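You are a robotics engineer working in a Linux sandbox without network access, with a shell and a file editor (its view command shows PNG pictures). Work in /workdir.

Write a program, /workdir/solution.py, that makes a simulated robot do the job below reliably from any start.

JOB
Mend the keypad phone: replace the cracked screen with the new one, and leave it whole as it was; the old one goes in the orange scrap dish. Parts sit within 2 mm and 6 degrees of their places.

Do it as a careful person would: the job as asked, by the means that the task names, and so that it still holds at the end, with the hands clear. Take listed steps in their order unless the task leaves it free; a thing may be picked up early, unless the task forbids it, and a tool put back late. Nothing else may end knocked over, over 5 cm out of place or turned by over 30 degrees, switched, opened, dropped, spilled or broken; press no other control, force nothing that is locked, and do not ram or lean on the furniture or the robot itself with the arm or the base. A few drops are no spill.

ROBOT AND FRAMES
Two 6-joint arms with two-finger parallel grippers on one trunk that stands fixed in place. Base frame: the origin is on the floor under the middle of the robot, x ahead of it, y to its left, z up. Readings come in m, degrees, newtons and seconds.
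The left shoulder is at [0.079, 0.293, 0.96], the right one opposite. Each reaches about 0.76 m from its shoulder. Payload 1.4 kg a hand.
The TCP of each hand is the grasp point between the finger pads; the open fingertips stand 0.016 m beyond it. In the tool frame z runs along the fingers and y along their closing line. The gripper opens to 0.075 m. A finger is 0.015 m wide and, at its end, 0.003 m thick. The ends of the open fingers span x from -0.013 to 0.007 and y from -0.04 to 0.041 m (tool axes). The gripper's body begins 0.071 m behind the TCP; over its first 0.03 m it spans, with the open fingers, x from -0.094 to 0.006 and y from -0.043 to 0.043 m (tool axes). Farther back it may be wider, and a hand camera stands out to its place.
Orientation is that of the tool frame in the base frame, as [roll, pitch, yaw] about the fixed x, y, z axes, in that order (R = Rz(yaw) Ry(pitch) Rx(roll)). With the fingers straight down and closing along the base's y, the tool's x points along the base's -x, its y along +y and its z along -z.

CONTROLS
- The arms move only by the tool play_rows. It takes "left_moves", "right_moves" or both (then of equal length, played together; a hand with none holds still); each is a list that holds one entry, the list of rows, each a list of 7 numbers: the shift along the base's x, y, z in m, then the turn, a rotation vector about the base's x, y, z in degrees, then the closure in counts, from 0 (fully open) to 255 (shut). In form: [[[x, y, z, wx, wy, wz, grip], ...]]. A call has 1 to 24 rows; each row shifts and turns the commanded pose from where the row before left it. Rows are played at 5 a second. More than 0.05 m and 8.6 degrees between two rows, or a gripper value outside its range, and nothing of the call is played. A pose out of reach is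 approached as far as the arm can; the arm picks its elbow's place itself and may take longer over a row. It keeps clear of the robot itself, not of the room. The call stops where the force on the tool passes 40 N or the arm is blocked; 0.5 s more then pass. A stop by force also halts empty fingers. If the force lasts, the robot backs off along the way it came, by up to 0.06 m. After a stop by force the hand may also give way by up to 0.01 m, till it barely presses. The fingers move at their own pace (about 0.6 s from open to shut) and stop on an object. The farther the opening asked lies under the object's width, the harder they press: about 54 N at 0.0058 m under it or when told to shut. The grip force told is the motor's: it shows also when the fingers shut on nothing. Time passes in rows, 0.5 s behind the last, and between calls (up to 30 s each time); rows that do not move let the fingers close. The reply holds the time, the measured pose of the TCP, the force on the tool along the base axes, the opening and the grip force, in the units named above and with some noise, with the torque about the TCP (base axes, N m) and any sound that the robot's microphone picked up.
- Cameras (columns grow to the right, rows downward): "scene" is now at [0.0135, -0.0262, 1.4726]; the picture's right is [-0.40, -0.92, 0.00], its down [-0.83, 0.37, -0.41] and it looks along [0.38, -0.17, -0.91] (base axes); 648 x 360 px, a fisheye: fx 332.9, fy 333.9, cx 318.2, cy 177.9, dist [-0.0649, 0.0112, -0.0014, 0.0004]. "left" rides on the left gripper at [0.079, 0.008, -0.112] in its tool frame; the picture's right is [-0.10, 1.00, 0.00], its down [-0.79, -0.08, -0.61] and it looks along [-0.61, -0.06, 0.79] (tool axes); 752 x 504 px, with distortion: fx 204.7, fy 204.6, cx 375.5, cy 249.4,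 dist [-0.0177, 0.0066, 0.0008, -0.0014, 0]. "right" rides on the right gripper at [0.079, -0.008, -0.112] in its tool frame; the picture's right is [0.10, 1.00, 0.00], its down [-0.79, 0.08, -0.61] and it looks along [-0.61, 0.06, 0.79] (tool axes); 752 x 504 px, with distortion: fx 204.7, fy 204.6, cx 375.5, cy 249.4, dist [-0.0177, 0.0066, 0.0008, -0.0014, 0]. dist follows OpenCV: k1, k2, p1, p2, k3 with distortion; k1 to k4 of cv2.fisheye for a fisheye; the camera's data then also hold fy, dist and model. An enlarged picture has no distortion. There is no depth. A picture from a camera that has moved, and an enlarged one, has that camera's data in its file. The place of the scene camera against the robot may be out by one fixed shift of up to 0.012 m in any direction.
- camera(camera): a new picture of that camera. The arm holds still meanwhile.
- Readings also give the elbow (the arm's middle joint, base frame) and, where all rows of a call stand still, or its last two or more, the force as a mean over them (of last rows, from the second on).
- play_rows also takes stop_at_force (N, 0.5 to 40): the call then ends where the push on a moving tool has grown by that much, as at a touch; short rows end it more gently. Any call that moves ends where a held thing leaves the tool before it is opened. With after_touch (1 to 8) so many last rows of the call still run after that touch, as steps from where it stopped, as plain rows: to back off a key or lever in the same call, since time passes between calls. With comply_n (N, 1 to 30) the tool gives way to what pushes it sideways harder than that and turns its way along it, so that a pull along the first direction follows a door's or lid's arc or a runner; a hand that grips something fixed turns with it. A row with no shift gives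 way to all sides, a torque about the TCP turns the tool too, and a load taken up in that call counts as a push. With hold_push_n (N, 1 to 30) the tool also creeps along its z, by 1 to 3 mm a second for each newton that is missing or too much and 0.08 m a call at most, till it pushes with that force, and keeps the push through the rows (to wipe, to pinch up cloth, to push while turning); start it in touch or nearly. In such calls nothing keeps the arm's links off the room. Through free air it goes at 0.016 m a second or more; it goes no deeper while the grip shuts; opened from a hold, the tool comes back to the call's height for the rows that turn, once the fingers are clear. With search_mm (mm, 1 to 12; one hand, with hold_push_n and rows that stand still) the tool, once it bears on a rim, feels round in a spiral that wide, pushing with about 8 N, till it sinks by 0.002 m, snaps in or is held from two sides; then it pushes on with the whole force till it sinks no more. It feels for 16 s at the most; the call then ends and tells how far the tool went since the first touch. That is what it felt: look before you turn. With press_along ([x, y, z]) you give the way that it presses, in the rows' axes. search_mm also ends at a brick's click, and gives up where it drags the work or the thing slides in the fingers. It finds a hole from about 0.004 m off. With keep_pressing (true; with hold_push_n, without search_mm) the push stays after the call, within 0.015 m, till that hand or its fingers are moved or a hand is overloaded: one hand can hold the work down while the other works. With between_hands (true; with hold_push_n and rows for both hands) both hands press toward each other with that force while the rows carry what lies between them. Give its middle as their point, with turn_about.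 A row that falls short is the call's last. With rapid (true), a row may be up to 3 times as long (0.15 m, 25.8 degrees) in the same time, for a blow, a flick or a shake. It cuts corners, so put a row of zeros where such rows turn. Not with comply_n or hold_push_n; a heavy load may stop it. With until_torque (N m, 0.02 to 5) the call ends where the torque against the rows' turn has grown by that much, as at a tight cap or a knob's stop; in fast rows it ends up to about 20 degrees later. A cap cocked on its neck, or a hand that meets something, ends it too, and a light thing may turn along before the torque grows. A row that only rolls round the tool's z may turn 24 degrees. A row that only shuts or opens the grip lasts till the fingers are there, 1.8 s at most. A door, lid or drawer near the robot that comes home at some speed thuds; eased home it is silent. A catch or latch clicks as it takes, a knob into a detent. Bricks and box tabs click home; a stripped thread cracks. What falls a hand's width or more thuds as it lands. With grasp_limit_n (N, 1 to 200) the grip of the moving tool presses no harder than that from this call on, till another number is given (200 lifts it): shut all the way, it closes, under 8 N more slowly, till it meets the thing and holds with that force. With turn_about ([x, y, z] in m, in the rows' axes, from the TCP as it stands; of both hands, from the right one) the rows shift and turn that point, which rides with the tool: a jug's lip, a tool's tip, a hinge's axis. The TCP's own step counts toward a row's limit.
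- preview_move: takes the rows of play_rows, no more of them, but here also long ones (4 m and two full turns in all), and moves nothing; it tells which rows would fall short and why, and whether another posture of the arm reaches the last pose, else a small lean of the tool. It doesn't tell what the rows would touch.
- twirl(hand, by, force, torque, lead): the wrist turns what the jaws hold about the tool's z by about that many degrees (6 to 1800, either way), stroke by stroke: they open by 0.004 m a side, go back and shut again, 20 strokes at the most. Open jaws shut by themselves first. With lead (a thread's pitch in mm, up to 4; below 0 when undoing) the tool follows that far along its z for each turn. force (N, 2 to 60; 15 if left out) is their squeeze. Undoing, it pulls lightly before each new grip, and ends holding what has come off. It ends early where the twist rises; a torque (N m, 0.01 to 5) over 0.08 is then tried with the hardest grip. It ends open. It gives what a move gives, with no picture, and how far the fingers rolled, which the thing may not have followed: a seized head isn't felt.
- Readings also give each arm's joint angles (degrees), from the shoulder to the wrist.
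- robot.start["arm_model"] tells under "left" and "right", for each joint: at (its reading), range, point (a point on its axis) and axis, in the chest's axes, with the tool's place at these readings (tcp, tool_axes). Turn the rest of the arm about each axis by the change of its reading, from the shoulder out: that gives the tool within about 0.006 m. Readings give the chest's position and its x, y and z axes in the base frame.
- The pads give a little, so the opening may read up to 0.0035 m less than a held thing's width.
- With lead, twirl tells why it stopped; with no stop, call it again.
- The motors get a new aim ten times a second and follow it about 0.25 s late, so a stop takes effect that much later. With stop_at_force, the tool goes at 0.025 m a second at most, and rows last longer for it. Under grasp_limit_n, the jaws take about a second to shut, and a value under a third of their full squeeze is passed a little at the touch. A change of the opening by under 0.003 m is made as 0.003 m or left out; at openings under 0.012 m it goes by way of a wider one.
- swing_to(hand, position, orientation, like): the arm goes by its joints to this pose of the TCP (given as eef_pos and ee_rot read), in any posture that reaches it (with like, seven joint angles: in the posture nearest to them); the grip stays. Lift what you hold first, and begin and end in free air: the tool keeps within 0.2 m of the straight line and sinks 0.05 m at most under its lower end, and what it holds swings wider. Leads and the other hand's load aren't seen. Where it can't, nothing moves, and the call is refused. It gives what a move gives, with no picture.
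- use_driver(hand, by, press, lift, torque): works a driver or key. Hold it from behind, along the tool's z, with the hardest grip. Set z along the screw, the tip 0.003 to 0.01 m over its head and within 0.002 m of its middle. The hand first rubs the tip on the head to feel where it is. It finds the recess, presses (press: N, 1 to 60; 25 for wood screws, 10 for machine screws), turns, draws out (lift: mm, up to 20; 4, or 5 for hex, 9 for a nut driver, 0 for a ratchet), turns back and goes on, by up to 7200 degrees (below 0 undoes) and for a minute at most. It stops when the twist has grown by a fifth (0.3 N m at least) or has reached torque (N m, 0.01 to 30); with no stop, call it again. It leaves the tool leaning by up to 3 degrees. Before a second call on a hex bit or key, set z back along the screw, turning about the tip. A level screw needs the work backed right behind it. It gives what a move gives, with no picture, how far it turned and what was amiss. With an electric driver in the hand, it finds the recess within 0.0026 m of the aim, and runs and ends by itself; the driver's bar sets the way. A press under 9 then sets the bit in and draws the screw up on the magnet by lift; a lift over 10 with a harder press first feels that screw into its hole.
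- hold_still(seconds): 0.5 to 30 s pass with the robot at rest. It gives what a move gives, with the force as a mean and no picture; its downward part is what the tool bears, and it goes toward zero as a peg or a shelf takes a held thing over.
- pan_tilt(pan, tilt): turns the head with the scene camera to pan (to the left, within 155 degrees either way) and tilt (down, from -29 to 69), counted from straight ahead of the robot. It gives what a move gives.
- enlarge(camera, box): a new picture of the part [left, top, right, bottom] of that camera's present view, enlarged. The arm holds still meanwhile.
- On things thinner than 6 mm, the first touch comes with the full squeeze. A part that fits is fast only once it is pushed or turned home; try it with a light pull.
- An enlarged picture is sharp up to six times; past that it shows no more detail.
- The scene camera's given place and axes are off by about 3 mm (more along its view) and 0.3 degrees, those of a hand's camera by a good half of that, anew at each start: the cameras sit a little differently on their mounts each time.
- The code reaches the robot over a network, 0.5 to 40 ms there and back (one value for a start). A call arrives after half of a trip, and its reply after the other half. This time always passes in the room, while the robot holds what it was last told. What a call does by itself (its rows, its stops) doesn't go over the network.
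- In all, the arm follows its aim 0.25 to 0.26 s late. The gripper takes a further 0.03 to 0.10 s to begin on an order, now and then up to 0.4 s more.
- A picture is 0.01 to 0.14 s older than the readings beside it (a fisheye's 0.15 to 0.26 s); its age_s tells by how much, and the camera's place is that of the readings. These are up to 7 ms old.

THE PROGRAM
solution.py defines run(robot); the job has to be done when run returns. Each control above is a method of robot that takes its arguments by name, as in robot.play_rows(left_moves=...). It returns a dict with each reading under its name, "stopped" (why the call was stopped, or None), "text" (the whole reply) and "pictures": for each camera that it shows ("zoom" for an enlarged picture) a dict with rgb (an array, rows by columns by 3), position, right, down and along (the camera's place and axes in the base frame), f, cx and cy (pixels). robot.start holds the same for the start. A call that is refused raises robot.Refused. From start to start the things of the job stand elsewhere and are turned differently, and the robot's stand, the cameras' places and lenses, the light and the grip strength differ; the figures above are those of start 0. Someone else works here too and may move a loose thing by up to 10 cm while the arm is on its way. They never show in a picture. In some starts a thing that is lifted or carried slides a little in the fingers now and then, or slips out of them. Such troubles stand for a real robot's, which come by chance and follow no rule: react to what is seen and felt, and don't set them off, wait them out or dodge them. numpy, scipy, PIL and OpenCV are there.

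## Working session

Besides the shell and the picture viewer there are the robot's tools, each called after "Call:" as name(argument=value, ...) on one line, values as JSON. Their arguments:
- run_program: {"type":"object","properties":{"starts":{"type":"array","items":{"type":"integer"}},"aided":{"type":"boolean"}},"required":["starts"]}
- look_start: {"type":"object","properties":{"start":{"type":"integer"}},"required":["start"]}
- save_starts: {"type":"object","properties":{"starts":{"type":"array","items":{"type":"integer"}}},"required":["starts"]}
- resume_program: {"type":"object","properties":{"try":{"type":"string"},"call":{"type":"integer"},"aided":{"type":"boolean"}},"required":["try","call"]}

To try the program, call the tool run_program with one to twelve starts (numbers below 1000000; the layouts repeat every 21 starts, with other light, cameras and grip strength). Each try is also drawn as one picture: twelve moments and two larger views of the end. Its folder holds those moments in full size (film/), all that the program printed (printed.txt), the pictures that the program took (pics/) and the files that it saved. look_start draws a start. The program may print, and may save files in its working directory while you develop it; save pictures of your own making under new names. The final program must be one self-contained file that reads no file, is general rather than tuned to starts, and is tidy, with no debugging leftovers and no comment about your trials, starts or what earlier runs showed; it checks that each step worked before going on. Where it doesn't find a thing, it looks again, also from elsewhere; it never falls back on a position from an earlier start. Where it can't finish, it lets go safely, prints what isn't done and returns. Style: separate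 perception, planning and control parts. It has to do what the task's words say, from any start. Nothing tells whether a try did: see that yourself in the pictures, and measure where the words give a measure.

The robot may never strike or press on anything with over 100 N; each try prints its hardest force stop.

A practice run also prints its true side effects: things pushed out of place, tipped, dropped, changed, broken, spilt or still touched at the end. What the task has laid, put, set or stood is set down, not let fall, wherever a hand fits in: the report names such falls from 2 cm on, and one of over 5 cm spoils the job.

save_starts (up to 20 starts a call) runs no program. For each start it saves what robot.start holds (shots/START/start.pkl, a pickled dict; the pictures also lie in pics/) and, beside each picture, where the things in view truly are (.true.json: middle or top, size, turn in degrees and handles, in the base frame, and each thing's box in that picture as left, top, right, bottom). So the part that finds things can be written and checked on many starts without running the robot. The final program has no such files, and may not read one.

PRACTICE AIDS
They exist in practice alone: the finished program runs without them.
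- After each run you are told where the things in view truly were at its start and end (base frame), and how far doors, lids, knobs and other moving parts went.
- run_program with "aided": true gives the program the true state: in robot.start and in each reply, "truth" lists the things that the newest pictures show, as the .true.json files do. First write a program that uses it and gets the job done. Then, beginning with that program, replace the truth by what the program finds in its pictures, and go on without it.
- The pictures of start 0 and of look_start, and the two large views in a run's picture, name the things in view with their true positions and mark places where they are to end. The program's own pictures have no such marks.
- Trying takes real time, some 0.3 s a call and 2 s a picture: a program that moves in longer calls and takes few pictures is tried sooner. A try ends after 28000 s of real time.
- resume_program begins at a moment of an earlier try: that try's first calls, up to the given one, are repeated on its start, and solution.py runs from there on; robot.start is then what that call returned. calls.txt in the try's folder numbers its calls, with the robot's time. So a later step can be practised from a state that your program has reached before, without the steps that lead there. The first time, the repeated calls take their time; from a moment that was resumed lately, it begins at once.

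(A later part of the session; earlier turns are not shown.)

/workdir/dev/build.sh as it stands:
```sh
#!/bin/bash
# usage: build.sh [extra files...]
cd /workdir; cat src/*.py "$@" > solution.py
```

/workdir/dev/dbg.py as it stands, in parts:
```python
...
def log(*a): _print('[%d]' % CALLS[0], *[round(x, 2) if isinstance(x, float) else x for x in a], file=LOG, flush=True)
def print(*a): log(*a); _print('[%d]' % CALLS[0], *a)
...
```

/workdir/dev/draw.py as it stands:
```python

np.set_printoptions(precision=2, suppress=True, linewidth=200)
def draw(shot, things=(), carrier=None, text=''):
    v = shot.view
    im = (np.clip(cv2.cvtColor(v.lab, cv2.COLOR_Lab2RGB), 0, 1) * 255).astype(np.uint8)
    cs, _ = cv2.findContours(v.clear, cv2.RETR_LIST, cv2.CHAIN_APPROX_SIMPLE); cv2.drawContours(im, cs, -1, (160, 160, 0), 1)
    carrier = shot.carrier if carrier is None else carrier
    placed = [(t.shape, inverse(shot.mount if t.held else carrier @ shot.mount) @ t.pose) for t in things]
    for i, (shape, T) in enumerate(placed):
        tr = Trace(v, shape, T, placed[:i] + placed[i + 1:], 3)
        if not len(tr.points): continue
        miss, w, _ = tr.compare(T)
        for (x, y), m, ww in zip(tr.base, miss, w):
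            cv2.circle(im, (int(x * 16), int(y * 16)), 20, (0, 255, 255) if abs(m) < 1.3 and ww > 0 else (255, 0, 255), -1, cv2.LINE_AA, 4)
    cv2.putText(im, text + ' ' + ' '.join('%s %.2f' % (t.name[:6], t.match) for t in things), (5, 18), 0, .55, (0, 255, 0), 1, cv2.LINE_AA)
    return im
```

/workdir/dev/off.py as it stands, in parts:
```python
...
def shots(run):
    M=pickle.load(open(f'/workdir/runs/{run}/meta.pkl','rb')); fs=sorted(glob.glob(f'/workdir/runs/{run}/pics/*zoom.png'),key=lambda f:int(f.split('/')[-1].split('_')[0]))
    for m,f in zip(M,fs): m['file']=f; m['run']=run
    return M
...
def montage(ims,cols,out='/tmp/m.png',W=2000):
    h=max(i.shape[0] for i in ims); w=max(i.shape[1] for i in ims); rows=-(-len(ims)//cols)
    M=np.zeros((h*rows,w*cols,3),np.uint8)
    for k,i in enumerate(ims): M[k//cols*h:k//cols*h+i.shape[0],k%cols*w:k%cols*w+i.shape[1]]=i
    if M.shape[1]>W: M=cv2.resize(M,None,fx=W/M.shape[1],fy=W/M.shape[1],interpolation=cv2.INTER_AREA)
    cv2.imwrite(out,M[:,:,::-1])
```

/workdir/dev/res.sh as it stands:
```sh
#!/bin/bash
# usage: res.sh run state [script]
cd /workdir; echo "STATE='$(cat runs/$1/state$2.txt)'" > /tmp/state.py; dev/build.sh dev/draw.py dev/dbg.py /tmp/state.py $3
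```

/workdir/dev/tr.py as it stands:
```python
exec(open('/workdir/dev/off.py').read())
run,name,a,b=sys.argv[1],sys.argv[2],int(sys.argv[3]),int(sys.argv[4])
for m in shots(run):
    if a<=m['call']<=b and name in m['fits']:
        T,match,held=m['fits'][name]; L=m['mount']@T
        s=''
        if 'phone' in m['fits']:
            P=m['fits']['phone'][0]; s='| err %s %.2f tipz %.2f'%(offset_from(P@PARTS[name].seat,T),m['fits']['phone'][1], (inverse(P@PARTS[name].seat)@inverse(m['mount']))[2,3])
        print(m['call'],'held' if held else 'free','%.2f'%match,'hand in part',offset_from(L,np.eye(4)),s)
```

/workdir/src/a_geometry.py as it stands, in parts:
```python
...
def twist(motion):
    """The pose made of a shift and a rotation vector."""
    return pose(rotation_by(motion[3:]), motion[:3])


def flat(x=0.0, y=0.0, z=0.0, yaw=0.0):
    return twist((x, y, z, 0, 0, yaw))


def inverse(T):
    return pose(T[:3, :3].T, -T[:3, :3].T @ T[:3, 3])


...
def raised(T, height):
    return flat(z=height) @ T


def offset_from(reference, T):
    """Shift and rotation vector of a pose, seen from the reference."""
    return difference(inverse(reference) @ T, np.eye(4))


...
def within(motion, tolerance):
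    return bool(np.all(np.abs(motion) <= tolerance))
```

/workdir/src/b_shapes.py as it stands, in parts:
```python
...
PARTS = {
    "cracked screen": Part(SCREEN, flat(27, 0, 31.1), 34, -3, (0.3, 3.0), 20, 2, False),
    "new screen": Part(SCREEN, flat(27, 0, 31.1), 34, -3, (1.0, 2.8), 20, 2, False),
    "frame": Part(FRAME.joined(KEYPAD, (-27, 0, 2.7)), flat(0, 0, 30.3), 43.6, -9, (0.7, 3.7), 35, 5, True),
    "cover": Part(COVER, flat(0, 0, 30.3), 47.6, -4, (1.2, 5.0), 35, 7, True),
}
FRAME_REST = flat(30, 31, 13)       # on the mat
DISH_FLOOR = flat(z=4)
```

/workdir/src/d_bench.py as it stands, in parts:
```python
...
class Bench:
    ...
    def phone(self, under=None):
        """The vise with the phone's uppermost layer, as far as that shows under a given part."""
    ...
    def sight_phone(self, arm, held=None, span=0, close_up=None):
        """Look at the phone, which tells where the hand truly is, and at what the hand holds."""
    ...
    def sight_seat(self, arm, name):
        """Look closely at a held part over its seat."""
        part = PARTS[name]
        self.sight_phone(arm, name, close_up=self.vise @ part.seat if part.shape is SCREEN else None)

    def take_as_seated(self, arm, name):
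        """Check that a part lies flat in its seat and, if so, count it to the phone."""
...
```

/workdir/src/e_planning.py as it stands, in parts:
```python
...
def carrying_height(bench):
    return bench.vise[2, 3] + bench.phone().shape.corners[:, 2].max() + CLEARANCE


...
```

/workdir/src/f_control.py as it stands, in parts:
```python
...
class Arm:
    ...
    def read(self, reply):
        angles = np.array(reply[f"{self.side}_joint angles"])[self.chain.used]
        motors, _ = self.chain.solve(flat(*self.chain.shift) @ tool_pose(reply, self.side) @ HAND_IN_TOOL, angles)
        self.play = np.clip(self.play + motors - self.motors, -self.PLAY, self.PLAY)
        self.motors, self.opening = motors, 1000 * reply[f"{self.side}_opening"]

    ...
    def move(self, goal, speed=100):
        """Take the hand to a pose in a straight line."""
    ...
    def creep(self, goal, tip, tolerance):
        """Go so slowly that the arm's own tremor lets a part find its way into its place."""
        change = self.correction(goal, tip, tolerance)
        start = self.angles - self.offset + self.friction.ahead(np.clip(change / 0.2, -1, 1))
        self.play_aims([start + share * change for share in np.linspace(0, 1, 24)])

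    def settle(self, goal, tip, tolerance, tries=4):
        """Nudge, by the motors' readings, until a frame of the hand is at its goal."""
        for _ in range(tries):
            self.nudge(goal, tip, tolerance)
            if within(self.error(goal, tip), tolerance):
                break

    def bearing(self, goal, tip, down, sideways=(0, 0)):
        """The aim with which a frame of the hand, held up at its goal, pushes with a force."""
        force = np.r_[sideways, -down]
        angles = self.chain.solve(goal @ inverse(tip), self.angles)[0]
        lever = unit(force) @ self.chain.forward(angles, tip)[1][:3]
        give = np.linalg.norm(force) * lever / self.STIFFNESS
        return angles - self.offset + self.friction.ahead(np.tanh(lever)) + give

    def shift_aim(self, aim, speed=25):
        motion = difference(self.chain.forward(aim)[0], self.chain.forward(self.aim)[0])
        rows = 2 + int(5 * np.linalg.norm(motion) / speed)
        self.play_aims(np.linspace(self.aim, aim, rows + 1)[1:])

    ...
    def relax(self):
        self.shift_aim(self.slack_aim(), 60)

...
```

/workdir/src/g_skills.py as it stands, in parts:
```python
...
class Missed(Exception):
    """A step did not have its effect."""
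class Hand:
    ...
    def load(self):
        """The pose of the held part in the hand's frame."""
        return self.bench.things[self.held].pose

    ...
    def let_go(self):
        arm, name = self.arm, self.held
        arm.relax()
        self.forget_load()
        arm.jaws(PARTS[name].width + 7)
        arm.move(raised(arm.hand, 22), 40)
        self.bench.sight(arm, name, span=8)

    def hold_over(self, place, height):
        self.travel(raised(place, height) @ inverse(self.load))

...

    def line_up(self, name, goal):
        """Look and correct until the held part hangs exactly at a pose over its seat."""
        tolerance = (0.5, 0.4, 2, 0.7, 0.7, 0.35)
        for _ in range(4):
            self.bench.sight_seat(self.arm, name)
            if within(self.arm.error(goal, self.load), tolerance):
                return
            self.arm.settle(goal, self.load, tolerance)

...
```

```bash
cd /workdir && cat runs/038*/log.txt
```

```text
[102] grip new screen 33.0 1.3 1.86 0.72
[107] -- (0, 0)
[109] line [ 0.68  1.71  5.34  3.06 -5.34  0.43] [ -4.58   1.58 -23.5 ] 0.67
[113] line [ 1.28  1.51  4.27  2.99 -5.55  0.16] [ -4.44   1.46 -23.57] 0.67
[115] creep [ 1.15  1.62 -0.07  3.14 -5.19  0.18] [ -4.59   1.59 -23.59] 0.68
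[117] down [ 1.21  1.59 -0.07  3.11 -5.16  0.24] [ -4.59   1.58 -23.61] 0.67
[119] corner [-0.45 -0.23  0.35  3.2  -4.89  0.08] [ -4.08   1.21 -23.78] 0.65
[121] flat [-0.56 -0.69  1.39  0.55 -0.2  -0.19] [ -4.3    1.39 -23.75] 0.66
[123] relaxed [-1.07 -0.51  1.53  0.61  0.02  0.1 ] [ -4.24   1.35 -23.82] 0.65
[124] -- (0.8, 0.8)
[126] line [ 0.02 -0.19  3.69  2.87 -5.08 -0.18] [ -4.51   1.53 -23.54] 0.7
[131] line [ 1.4   2.04  4.94  3.15 -5.28  0.43] [ -4.19   1.28 -23.74] 0.69
[134] line [ 1.57  2.11  4.85  3.19 -5.37  0.21] [ -4.24   1.31 -23.72] 0.67
[136] line [ 2.17  2.13  4.57  3.22 -5.52  0.3 ] [ -4.21   1.3  -23.75] 0.63
[138] creep [ 2.74  2.12 -0.09  3.17 -5.32  0.26] [ -4.62   1.56 -23.76] 0.68
[140] down [ 2.79  2.12 -0.05  3.04 -5.03  0.18] [ -4.63   1.61 -23.81] 0.68
[142] corner [ 1.69 -0.24  0.13  3.18 -5.31 -0.08] [ -4.41   1.42 -23.9 ] 0.67
[144] flat [ 0.7  -0.54  1.44  0.86 -0.5   0.15] [ -3.98   1.17 -24.  ] 0.64
[146] relaxed [ 0.65 -0.52  1.42  0.93 -0.53  0.08] [ -4.02   1.22 -23.88] 0.65
[147] -- (-0.8, -0.8)
[149] line [-0.66 -0.73  4.74  3.17 -5.58  0.06] [ -4.39   1.45 -23.52] 0.72
[152] line [ 0.13  0.35  4.07  3.1  -5.68  0.29] [ -4.28   1.33 -23.62] 0.69
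[154] line [ 1.36  0.77  5.49  3.29 -6.16  0.43] [ -4.47   1.54 -23.5 ] 0.72
[156] creep [ 1.2   0.94  0.13  3.   -6.05  0.43] [ -4.41   1.39 -23.57] 0.71
[158] down [ 1.17  0.91  0.19  3.21 -5.33  0.37] [ -4.27   1.32 -23.68] 0.68
[160] corner [ 0.57 -0.26  0.29  3.28 -5.15  0.17] [ -4.17   1.24 -23.82] 0.69
[162] flat [ 0.35 -0.61  1.37  0.67 -0.42 -0.09] [ -4.2    1.32 -23.9 ] 0.64
[164] relaxed [-0.52 -0.61  1.34  0.87 -0.43 -0.03] [ -4.15   1.28 -23.93] 0.61
[165] -- (0.8, -0.8)
[167] line [ 1.85 -0.74  4.75  3.18 -5.32 -0.29] [ -4.24   1.32 -23.8 ] 0.69
[172] line [ 2.39  0.99  3.91  2.93 -5.54  0.42] [ -4.37   1.4  -23.73] 0.66
[174] creep [ 2.13  0.44  0.2   2.69 -5.35  0.35] [ -4.35   1.36 -23.77] 0.69
[176] down [ 2.19  0.42  0.17  2.73 -5.18  0.28] [ -4.37   1.37 -23.81] 0.68
[178] corner [ 1.85 -0.26  0.14  3.03 -5.25  0.21] [ -4.37   1.37 -23.86] 0.66
[180] flat [ 1.36 -0.62  1.41  0.8  -0.42  0.03] [ -4.17   1.32 -23.85] 0.61
[182] relaxed [ 0.86 -0.46  1.6   0.99 -0.32  0.07] [ -4.02   1.19 -23.88] 0.65
[183] -- (-0.8, 0.8)
[185] line [-0.32 -0.28  3.21  2.66 -5.07 -0.26] [ -4.36   1.38 -23.59] 0.7
[187] line [ 1.    1.34  4.88  3.64 -5.63  0.54] [ -4.41   1.43 -23.62] 0.69
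[189] line [ 0.37  3.49  3.22  2.82 -5.19  0.15] [ -4.39   1.4  -23.58] 0.6
[191] line [ 1.23  1.99  5.51  2.9  -5.55  0.26] [ -4.44   1.45 -23.62] 0.66
[193] creep [ 0.93  2.16  0.43  2.93 -5.35  0.11] [ -4.48   1.48 -23.59] 0.65
[195] down [ 1.15  2.07  0.07  2.98 -5.03  0.1 ] [ -4.51   1.5  -23.61] 0.67
[197] corner [-0.3  -0.25  0.29  3.18 -5.13  0.16] [ -4.12   1.22 -23.74] 0.65
[199] flat [-0.49 -0.7   1.43  0.18 -0.24 -0.06] [ -4.24   1.33 -23.81] 0.66
[201] relaxed [-0.95 -0.7   1.45  0.38 -0.29 -0.  ] [ -4.2    1.33 -23.87] 0.66
[202] -- (0, 0)
[204] line [ 0.37 -0.31  3.88  3.17 -5.3  -0.31] [ -4.41   1.46 -23.58] 0.7
[206] line [ 2.15  0.69  5.1   2.88 -5.57  0.36] [ -4.42   1.47 -23.6 ] 0.7
[209] line [ 1.91  1.73  5.19  3.01 -5.44  0.29] [ -4.45   1.46 -23.67] 0.67
[211] creep [ 2.36  1.45  0.05  3.02 -5.25  0.4 ] [ -4.5    1.45 -23.78] 0.67
[213] down [ 2.39  1.41  0.06  3.04 -5.19  0.43] [ -4.5    1.46 -23.8 ] 0.67
[215] corner [ 1.44 -0.28  0.2   3.23 -5.24  0.3 ] [ -4.32   1.32 -23.89] 0.68
[217] flat [ 0.68 -0.62  1.3   0.84 -0.49  0.12] [ -4.08   1.28 -24.03] 0.67
[219] relaxed [ 0.72 -0.58  1.47  0.59 -0.48 -0.02] [ -4.12   1.27 -24.03] 0.65
```

```bash
cd /workdir && python - <<'EOF'
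def sub(f, a, b, n=1):
    s = open(f).read(); assert a in s, (f, a); open(f, 'w').write(s.replace(a, b, n))
sub('src/b_shapes.py', '34, -3, (1.0, 2.8), 20, 2, False', '34, -3, (0.8, 2.7), 20, 2, False')
sub('src/b_shapes.py', 'FRAME_REST = ', 'SCREEN_CORNER = flat(-22, -17)      # near, right and below\nFRAME_REST = ')
f='src/g_skills.py'
s=open(f).read()
a=s.index('    def line_up(')
s=s[:a]+'''    def seen_error(self, goal, point):
        """How far a picture shows a point of the held part to be from its goal on the phone."""
        self.bench.sight_seat(self.arm, self.held)
        error = self.arm.error(goal, self.load @ point)
        log("  seen", error, offset_from(self.load, np.eye(4))[[0, 2, 4]], self.bench.things[self.held].match)
        return error

    def line_up(self, goal, point, tolerance):
        """Look and correct until a point of the held part hangs at its goal."""
        self.arm.move(goal @ inverse(self.load @ point), 30)
        for _ in range(4):
            if within(self.seen_error(goal, point), tolerance):
                return
            self.arm.settle(goal, self.load @ point, tolerance)

    def lay_in(self, seat):
        """Dip a corner of the screen into the pocket, slide it up to both walls and tip the screen down."""
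        arm, corner = self.arm, seat @ SCREEN_CORNER
        steep, shallow = corner @ twist((0, 0, 0, 3, -5, 0.3)), corner @ twist((0, 0, 0, 0, -3, 0.3))
        dipped = flat(1.6, 1.4) @ steep
        self.line_up(raised(dipped, 5), SCREEN_CORNER, (1, 0.8, 2, 1, 1.5, 0.4))
        tip = self.load @ SCREEN_CORNER
        arm.creep(raised(dipped, -1), tip, (0.3, 0.3, 0.6, 0.8, 0.8, 0.4))
        arm.shift_aim(arm.bearing(dipped, tip, 0.7), 10)
        for goal, push in ((steep, (-2, -1.2)), (shallow, (-2, -1)), (shallow, (-3, -1)), (shallow, (-4, -1))):
            arm.shift_aim(arm.bearing(goal, tip, 0.8, push), 10)
            log("slide", push)
            x, y, z, roll, *_ = self.seen_error(corner, SCREEN_CORNER)
            tip = self.load @ SCREEN_CORNER
            if min(x, y) < -1.2:
                return False
            if max(x, y) < 0.1 and z < 1.2 and roll < 1.5:
                return True
        return False

    def snap_on(self, seat):
        """Lower the frame or the cover with next to no force and, once it has slipped on, press it home."""
        arm = self.arm
        self.line_up(raised(seat, PARTS[self.held].entry + 3), np.eye(4), (0.5, 0.4, 2, 0.7, 0.7, 0.35))
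        for depth in (0.7, 1.5):
            arm.creep(raised(seat, -depth), self.load, (0.3, 0.3, 0.6, 0.8, 0.8, 0.4))
            log("sink")
            if within(self.seen_error(seat, np.eye(4)), (0.6, 0.6, 1.7, 2, 2, 1.2)):
                return self.press_home(seat)
        return False

    def press_home(self, seat):
        arm = self.arm
        arm.heard = ""
        for force in (5, 10, 14, 17, 20, 23):
            arm.shift_aim(arm.bearing(seat, self.load, force), 20)
            log("press", force, arm.error(seat, self.load), arm.heard)
            if "snap" in arm.heard:
                return True
        return False

    def insert(self):
        arm, bench, name = self.arm, self.bench, self.held
        seat = bench.vise @ PARTS[name].seat
        self.hold_over(seat, carrying_height(bench) - seat[2, 3])
        bench.sight_phone(arm, name, span=12)
        for _ in range(6):
            if self.snap_on(seat) if PARTS[name].snaps else self.lay_in(seat):
                break
            arm.relax()
            arm.move(raised(arm.hand, 4), 20)
        else:
            raise Missed(f"the {name} does not go in")
        self.let_go()
        if not bench.take_as_seated(arm, name):
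            raise Missed(f"the {name} does not lie flat in its place")

'''
open(f,'w').write(s)
EOF
dev/res.sh 037_start4 088
```

```text
(no output)
```

Call:
resume_program(try="037_start4", call=88)

```text
start 4: the program ran to its end; ended at 349 s after 140 calls; force stops 0; side effects: none; picture: runs/039_start4/film.png
truly, at the start (base frame, m): new screen middle [0.55, 0.28, 0.766], turned -89.0 degrees; keypad middle [0.488, 0.15, 0.786], turned -90.0 degrees; front cover middle [0.515, 0.15, 0.784], turned -90.0 degrees; cracked screen middle [0.542, 0.15, 0.783], turned -90.0 degrees; orange scrap dish top [0.544, 0.027, 0.754], turned -61.0 degrees; screen rest middle [0.491, 0.313, 0.757], turned -89.0 degrees; scrap dish middle [0.544, 0.027, 0.76], turned -61.0 degrees; kitchen scale tare button middle [0.634, 0.215, 0.769], slid to -0.0 (shut 0.0, open 0.002)
truly, at the end (base frame, m): new screen middle [0.542, 0.15, 0.783], turned -90.0 degrees; keypad middle [0.488, 0.15, 0.786], turned -90.0 degrees; screen frame middle [0.515, 0.15, 0.783], turned -90.0 degrees; front cover middle [0.515, 0.15, 0.784], turned -90.0 degrees; cracked screen middle [0.543, 0.027, 0.756], turned -136.0 degrees; orange scrap dish top [0.544, 0.027, 0.754], turned -61.0 degrees; screen rest middle [0.491, 0.313, 0.757], turned -89.0 degrees
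truly, parts that move: kitchen scale tare button slides from 0 (shut) to 2 (open) mm: -0 at the start, -0 to -0 on the way, -0 at the end; tweezer leg turns from 0 (shut) to 3 (open) degrees: -0 at the start, -0 to -0 on the way, -0 at the end
[117] Trouble: the new screen does not lie flat in its place.
[228] The phone is mended.
```

```bash
cd /workdir && cat runs/039*/log.txt; dev/res.sh 037_start2 092
```

```text
[88] == put in the new screen 144.8
[99] grip new screen 33.0 1.86 2.12 0.73
[106]   seen [-0.27  0.31 -0.23  0.22  0.05 -0.1 ] [ -2.63   1.91 -23.9 ] 0.72
[109] slide (-2, -1.2)
[110]   seen [-0.87 -0.19  0.37  2.85 -2.8  -0.13] [ -2.11   1.54 -26.39] 0.68
[111] slide (-2, -1)
[112]   seen [-0.98 -0.21  0.38  1.09 -2.68 -0.09] [ -1.89   1.38 -26.41] 0.62
[117] seated new screen 0.82 [ 1.07  0.11  0.86 -0.24 -4.47  0.09]
[117] Trouble: the new screen does not lie flat in its place.
[118] == put in the new screen 188.2
[127] grip new screen 33.0 2.25 2.97 0.6
[133]   seen [ 0.58 -0.21 -1.81 -0.07 -0.37 -0.05] [ -3.06   2.64 -23.66] 0.75
[136] slide (-2, -1.2)
[137]   seen [ 1.35 -0.25  0.01  2.96 -7.51  0.19] [ -3.17   1.   -21.48] 0.7
[138] slide (-2, -1)
[139]   seen [ 0.16 -0.29  0.41  1.31 -4.9   0.43] [ -3.21   0.95 -20.06] 0.67
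[140] slide (-3, -1)
[141]   seen [ 0.21 -0.25  0.36  0.77 -4.96  0.24] [ -3.31   0.98 -18.44] 0.7
[142] slide (-4, -1)
[143]   seen [ 0.14 -0.29  0.43  1.13 -4.74  0.37] [ -3.25   0.95 -17.52] 0.71
[147]   seen [-2.75 -4.37 -0.35  0.06 -0.97 -0.63] [ -3.39   0.87 -16.44] 0.69
[150]   seen [-0.17  0.52 -0.07  0.27 -0.08  0.16] [ -2.99   0.52 -16.72] 0.71
[153] slide (-2, -1.2)
[154]   seen [ 1.1  -0.14  0.3   1.76 -5.88 -0.72] [ -3.03   1.15 -16.19] 0.74
[155] slide (-2, -1)
[156]   seen [-0.06 -0.29  0.57  0.79 -4.03  0.16] [ -3.22   1.16 -15.3 ] 0.69
[161] seated new screen 0.87 [-0.55 -0.17  0.19 -0.06  0.37 -0.05]
[161] == press the frame back on None
[174] grip frame 42.6 2.48 2.15 0.92
[181]   seen [ 1.02  1.01 -1.06  0.36 -0.03  0.41] [ -7.44   2.68 -17.55] 0.92
[183]   seen [-0.31  0.38 -0.02  0.18  0.11  0.05] [ -7.47   2.74 -17.56] 0.91
[184] sink
[185]   seen [ 0.18 -0.34  1.04  0.07  0.36 -0.1 ] [ -7.28   2.46 -17.63] 0.93
[186] press 5 [-0.28 -0.19  0.23 -0.06 -0.02 -0.08] 
[187] press 10 [-0.73 -0.07 -0.88 -0.07 -0.02 -0.05] 
[188] press 14 [-1.08  0.01 -1.62 -0.02  0.16 -0.11] 
[189] press 17 [-2.04  0.23 -2.74 -0.01  0.26 -0.12] snap
[194] seated frame 0.96 [ 0.12 -0.06 -0.36 -0.36  0.09 -0.01]
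[194] == press the cover back on None
[207] grip cover 46.8 3.01 2.95 0.89
[215]   seen [-0.09  0.11  0.84 -0.04  0.09  0.09] [ -4.97   3.29 -17.45] 0.96
[216] sink
[217]   seen [ 0.   -0.26  0.8  -0.07  0.25  0.08] [ -4.95   3.28 -17.51] 0.97
[218] press 5 [ 0.07 -0.25 -0.17 -0.12  0.06  0.03] 
[219] press 10 [-0.6  -0.02 -0.95 -0.15 -0.03  0.03] 
[220] press 14 [-0.71  0.28 -1.66 -0.06 -0.02  0.05] 
[221] press 17 [-1.31  0.6  -2.71  0.04  0.18  0.1 ] snap
[226] seated cover 0.98 [ 0.04 -0.03 -0.28 -0.17  0.06  0.07]
[228] The phone is mended.
[228] cpu 14.68
```

Call:
resume_program(try="037_start2", call=92)

```text
start 2: the program ran to its end; ended at 286 s after 94 calls; force stops 0; side effects: none; picture: runs/040_start2/film.png
truly, at the start (base frame, m): new screen middle [0.446, 0.132, 0.766], turned -86.0 degrees; keypad middle [0.388, 0.0, 0.786], turned -90.0 degrees; front cover middle [0.415, 0.0, 0.784], turned -90.0 degrees; cracked screen middle [0.442, 0.0, 0.783], turned -90.0 degrees; orange scrap dish top [0.334, -0.184, 0.754], turned -124.0 degrees; screen rest middle [0.386, 0.162, 0.757], turned -86.0 degrees; scrap dish middle [0.334, -0.184, 0.76], turned -124.0 degrees; kitchen scale tare button middle [0.534, 0.065, 0.769], slid to -0.0 (shut 0.0, open 0.002); kitchen scale middle [0.62, 0.12, 0.759], turned -90.0 degrees
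truly, at the end (base frame, m): new screen middle [0.442, 0.0, 0.783], turned -90.0 degrees; keypad middle [0.388, 0.0, 0.786], turned -90.0 degrees; screen frame middle [0.415, 0.0, 0.783], turned -90.0 degrees; front cover middle [0.415, 0.0, 0.784], turned -90.0 degrees; cracked screen middle [0.334, -0.184, 0.756], turned -139.0 degrees; orange scrap dish top [0.334, -0.185, 0.754], turned -124.0 degrees; scrap dish middle [0.334, -0.185, 0.76], turned -124.0 degrees; screen rest middle [0.386, 0.162, 0.757], turned -86.0 degrees
truly, parts that move: kitchen scale tare button slides from 0 (shut) to 2 (open) mm: -0 at the start, -0 to -0 on the way, -0 at the end; tweezer leg turns from 0 (shut) to 3 (open) degrees: -0 at the start, -0 to -0 on the way, -0 at the end
[186] The phone is mended.
```

```bash
cd /workdir && cat runs/040*/log.txt
```

```text
[92] == put in the new screen 148.0
[104] grip new screen 33.1 1.56 1.76 0.87
[111]   seen [-0.38  0.23  0.4  -0.13  0.34  0.21] [ -2.81   1.58 -19.85] 0.87
[114] slide (-2, -1.2)
[115]   seen [ 0.52 -0.24 -0.35  2.92 -8.43  0.07] [ -3.27   0.07 -16.65] 0.68
[116] slide (-2, -1)
[117]   seen [-0.41 -0.32  1.03  1.31 -2.71  0.37] [ -2.97   0.24 -17.33] 0.74
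[122] seated new screen 0.9 [-0.21 -0.26  0.25 -0.39  0.1  -0.14]
[122] == press the frame back on None
[135] grip frame 42.8 1.65 2.19 0.94
[142]   seen [-0.09  0.03 -0.58  0.12 -0.01  0.05] [ -8.47   1.71 -11.42] 0.95
[143] sink
[144]   seen [ 0.15 -0.32  1.29  0.24  0.32  0.02] [ -8.35   1.6  -11.52] 0.96
[145] press 5 [-0.5   0.18  0.48  0.1   0.16  0.06] 
[146] press 10 [-0.65  0.33 -0.55 -0.07 -0.06  0.02] 
[147] press 14 [-1.5   0.89 -2.69  0.26  0.4   0.02] snap
[152] seated frame 0.97 [ 0.01 -0.1  -0.11  0.24  0.25 -0.15]
[152] == press the cover back on None
[163] grip cover 46.9 3.32 4.75 0.94
[170]   seen [ 1.11  0.43  0.19 -0.08 -0.18  0.2 ] [ -4.29   3.27 -29.9 ] 0.95
[174]   seen [ 0.22 -0.05 -0.95 -0.03  0.14 -0.18] [ -4.26   3.25 -29.9 ] 0.95
[175] sink
[176]   seen [-0.09 -0.22  1.42  0.2   0.56  0.16] [ -4.26   3.24 -29.93] 0.96
[177] press 5 [-0.75 -0.33  0.59 -0.01  0.17 -0.01] 
[178] press 10 [-1.04 -0.15 -0.66 -0.05  0.11 -0.23] 
[179] press 14 [-1.71  0.81 -2.91  0.    0.07 -0.2 ] snap
[184] seated cover 0.97 [-0.4  -0.03  0.09 -0.23  0.38 -0.14]
[186] The phone is mended.
[186] cpu 8.05
```

```bash
cd /workdir && ls runs/039_start4/v1[0-6]*; cat > dev/raw2.py <<'EOF'
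exec(open('/workdir/dev/off.py').read())
M={m['call']:m for m in shots(sys.argv[1])}
cs=sys.argv[2:]
ims=[np.array(Image.open(M[int(c)]['file']).convert('RGB')) for c in cs]+[np.array(Image.open('/workdir/runs/%s/v%03d.jpg'%(sys.argv[1],int(c))).convert('RGB')) for c in cs]
montage(ims,len(cs))
EOF
python dev/raw2.py 039_start4 112 116 117; python dev/tr.py 039_start4 "new screen" 100 165
```

```text
runs/039_start4/v101.jpg
runs/039_start4/v104.jpg
runs/039_start4/v106.jpg
runs/039_start4/v110.jpg
runs/039_start4/v112.jpg
runs/039_start4/v116.jpg
runs/039_start4/v117.jpg
runs/039_start4/v121.jpg
runs/039_start4/v123.jpg
runs/039_start4/v127.jpg
runs/039_start4/v129.jpg
runs/039_start4/v131.jpg
runs/039_start4/v133.jpg
runs/039_start4/v137.jpg
runs/039_start4/v139.jpg
runs/039_start4/v141.jpg
runs/039_start4/v143.jpg
runs/039_start4/v147.jpg
runs/039_start4/v150.jpg
runs/039_start4/v154.jpg
runs/039_start4/v156.jpg
runs/039_start4/v160.jpg
runs/039_start4/v161.jpg
runs/039_start4/v165.jpg
runs/039_start4/v167.jpg
101 held 0.71 hand in part [ -2.67   0.01   1.86  -0.18 -23.74  -0.05] 
104 held 0.79 hand in part [ -2.32   0.     1.89  -0.23 -23.64  -0.09] | err [-0.48 -0.19  8.35  0.2  -0.03  0.19] 0.96 tipz 10.23
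106 held 0.72 hand in part [ -2.63   0.01   1.91  -0.35 -23.9   -0.04] | err [ 1.16  1.73  7.62  3.22 -4.95  0.21] 0.90 tipz 9.29
110 held 0.68 hand in part [ -2.11   0.     1.54   0.02 -26.39   0.33] | err [-0.88 -0.29  2.29  2.85 -2.8  -0.13] 0.92 tipz 3.72
112 held 0.62 hand in part [ -1.89  -0.04   1.38  -0.1  -26.41   0.24] | err [-0.99 -0.26  1.74  1.09 -2.68 -0.09] 0.89 tipz 3.03
116 free 0.75 hand in part [ -3.34  -0.68  24.95   1.32 -28.62  -0.18] 
117 free 0.82 hand in part [ -2.92  -0.65  24.93   1.33 -23.96  -0.24] | err [ 1.07  0.11  0.86 -0.24 -4.47  0.09] 0.93 tipz 25.49
121 free 0.79 hand in part [ -2.13  -1.43  31.71   0.11 -28.88  -0.06] 
123 free 0.70 hand in part [ -2.94  -0.53   8.57  -0.44 -24.33   0.08] 
127 held 0.60 hand in part [ -2.49  -0.05   2.25   0.55 -24.16   0.15] 
129 held 0.59 hand in part [ -2.86   0.04   2.64   1.   -24.49   0.41] 
131 held 0.76 hand in part [ -2.18   0.08   2.12   0.99 -23.72   0.44] | err [ 0.04 -1.08  9.56 -0.2  -0.76 -0.31] 0.95 tipz 11.66
133 held 0.75 hand in part [ -3.06   0.05   2.64   0.68 -23.66   0.33] | err [ 2.12  1.31  6.16  2.93 -5.37  0.23] 0.91 tipz 8.50
137 held 0.70 hand in part [ -3.17  -0.06   1.     0.99 -21.48   0.05] | err [ 1.05 -0.27  3.75  2.96 -7.51  0.19] 0.91 tipz 4.32
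139 held 0.67 hand in part [ -3.21  -0.15   0.95   0.59 -20.06  -0.3 ] | err [-0.06 -0.16  2.68  1.31 -4.9   0.43] 0.92 tipz 3.35
141 held 0.70 hand in part [ -3.31  -0.12   0.98   0.75 -18.44  -0.3 ] | err [ 0.04 -0.18  2.49  0.77 -4.96  0.24] 0.93 tipz 3.18
143 held 0.71 hand in part [ -3.25  -0.13   0.95   0.7  -17.52  -0.46] | err [-0.06 -0.17  2.57  1.13 -4.74  0.37] 0.93 tipz 3.25
147 held 0.69 hand in part [ -3.39  -0.08   0.87   0.34 -16.44  -0.34] | err [-1.14 -3.17  7.39  3.09 -5.95 -0.36] 0.92 tipz 7.89
150 held 0.71 hand in part [ -2.99  -0.12   0.52   0.21 -16.72  -0.41] | err [ 1.16  2.03  7.85  3.26 -5.08  0.47] 0.94 tipz 8.10
154 held 0.74 hand in part [ -3.03   0.05   1.15   1.65 -16.19   0.19] | err [ 1.17 -0.47  3.08  1.76 -5.88 -0.72] 0.94 tipz 3.91
156 held 0.69 hand in part [ -3.22  -0.04   1.16   1.45 -15.3   -0.19] | err [-0.17 -0.25  2.35  0.79 -4.03  0.16] 0.95 tipz 3.28
160 free 0.82 hand in part [ -3.64   0.15  24.27   2.63 -18.97  -0.18] 
161 free 0.87 hand in part [ -3.87   0.19  24.69   2.63 -18.96  -0.16] | err [-0.45 -0.17  0.09 -0.02  0.3  -0.06] 0.95 tipz 24.80
```

View /tmp/m.png

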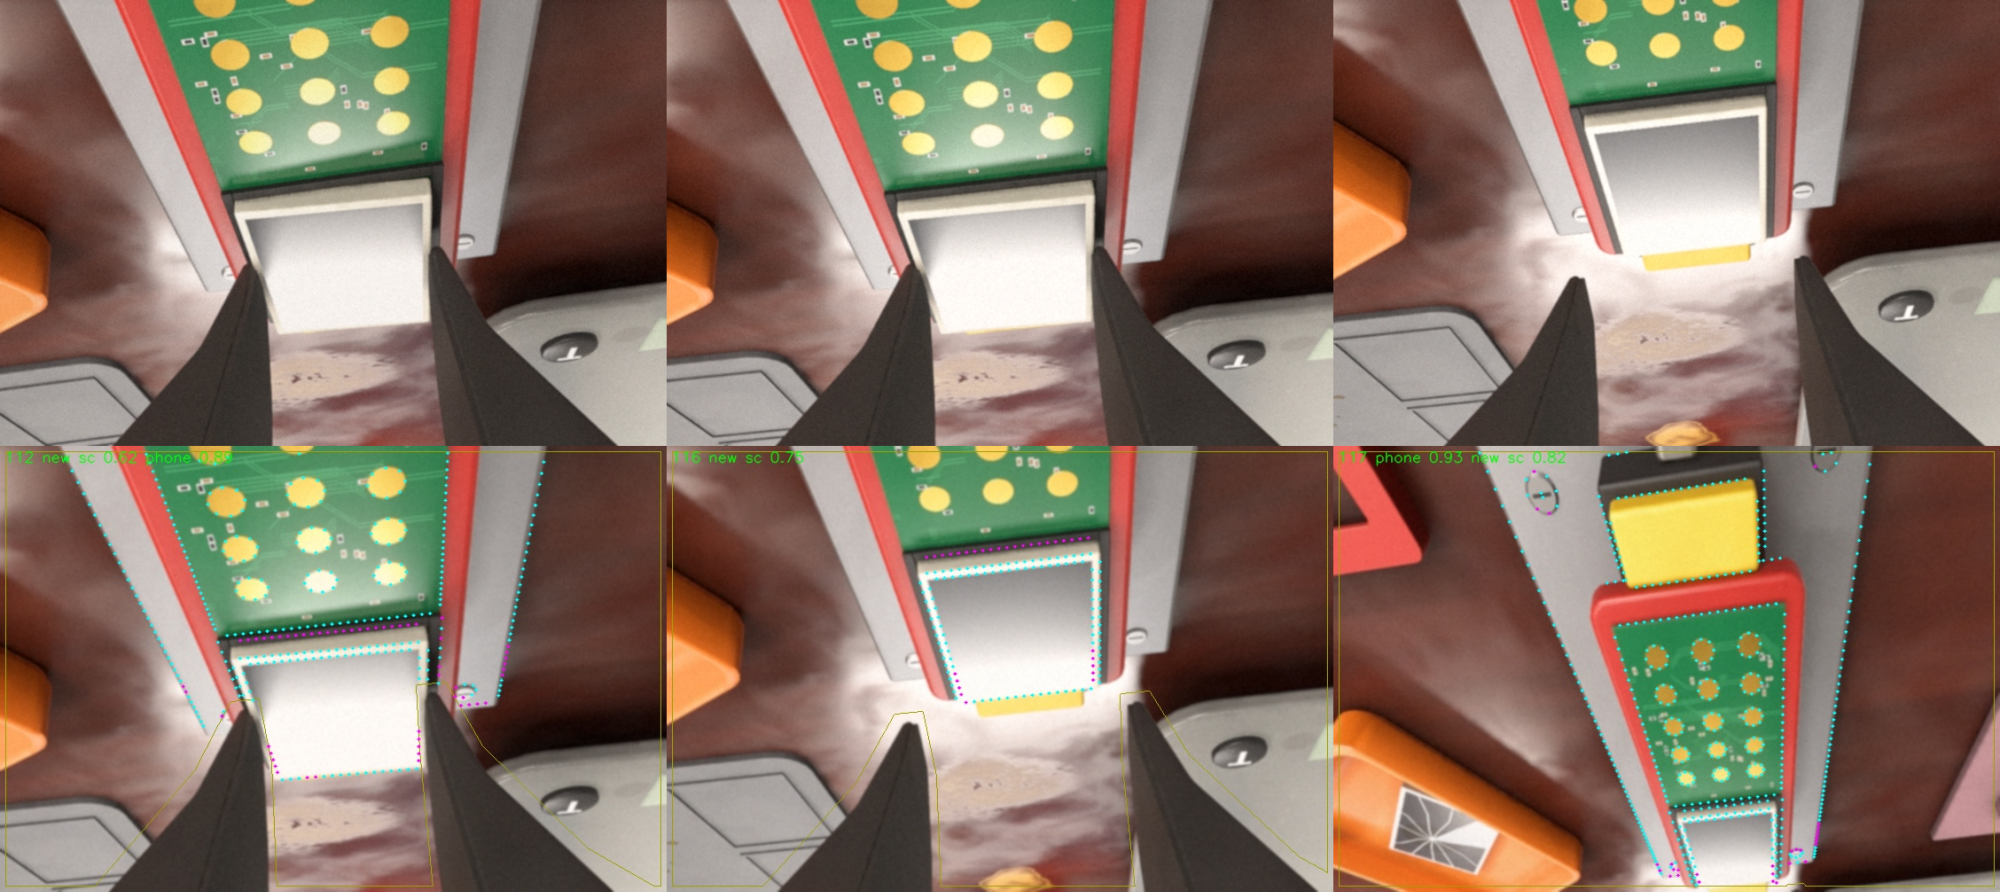

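```bash
cd /workdir && ls runs/039_start4/pics | grep zoom.png | head -5 | tr '\n' ' '; ls runs/039_start4/pics | grep -c zoom.png; python - <<'EOF'
import pickle
M=pickle.load(open('/workdir/runs/039_start4/meta.pkl','rb')); print(len(M),[m['call'] for m in M[:5]])
EOF
python - <<'EOF'
s=open('/workdir/dev/off.py').read()
s=s.replace("for m,f in zip(M,fs): m['file']=f","for m,f in zip(M,fs[len(fs)-len(M):]): m['file']=f")
open('/workdir/dev/off.py','w').write(s)
EOF
python dev/raw2.py 040_start2 111 115 117; cp /tmp/m.png /tmp/m1.png; python - <<'EOF'
exec(open('/workdir/dev/off.py').read())
M={m['call']:m for m in shots('037_start3')}
ims=[]
for c in (83,):
    pass
M2={m['call']:m for m in shots('037_start1')}
a=np.array(Image.open(M2[116]['file']).convert('RGB')); b=np.array(Image.open(M2[111]['file']).convert('RGB'));c=np.array(Image.open(M2[127]['file']).convert('RGB'))
montage([cv2.resize(x[130:330,220:560],None,fx=2.5,fy=2.5,interpolation=cv2.INTER_CUBIC) for x in (b,a,c)],3,W=2400)
EOF
```

```text
109_zoom.png 115_zoom.png 117_zoom.png 121_zoom.png 124_zoom.png 46
45 [93, 95, 99, 101, 104]
```

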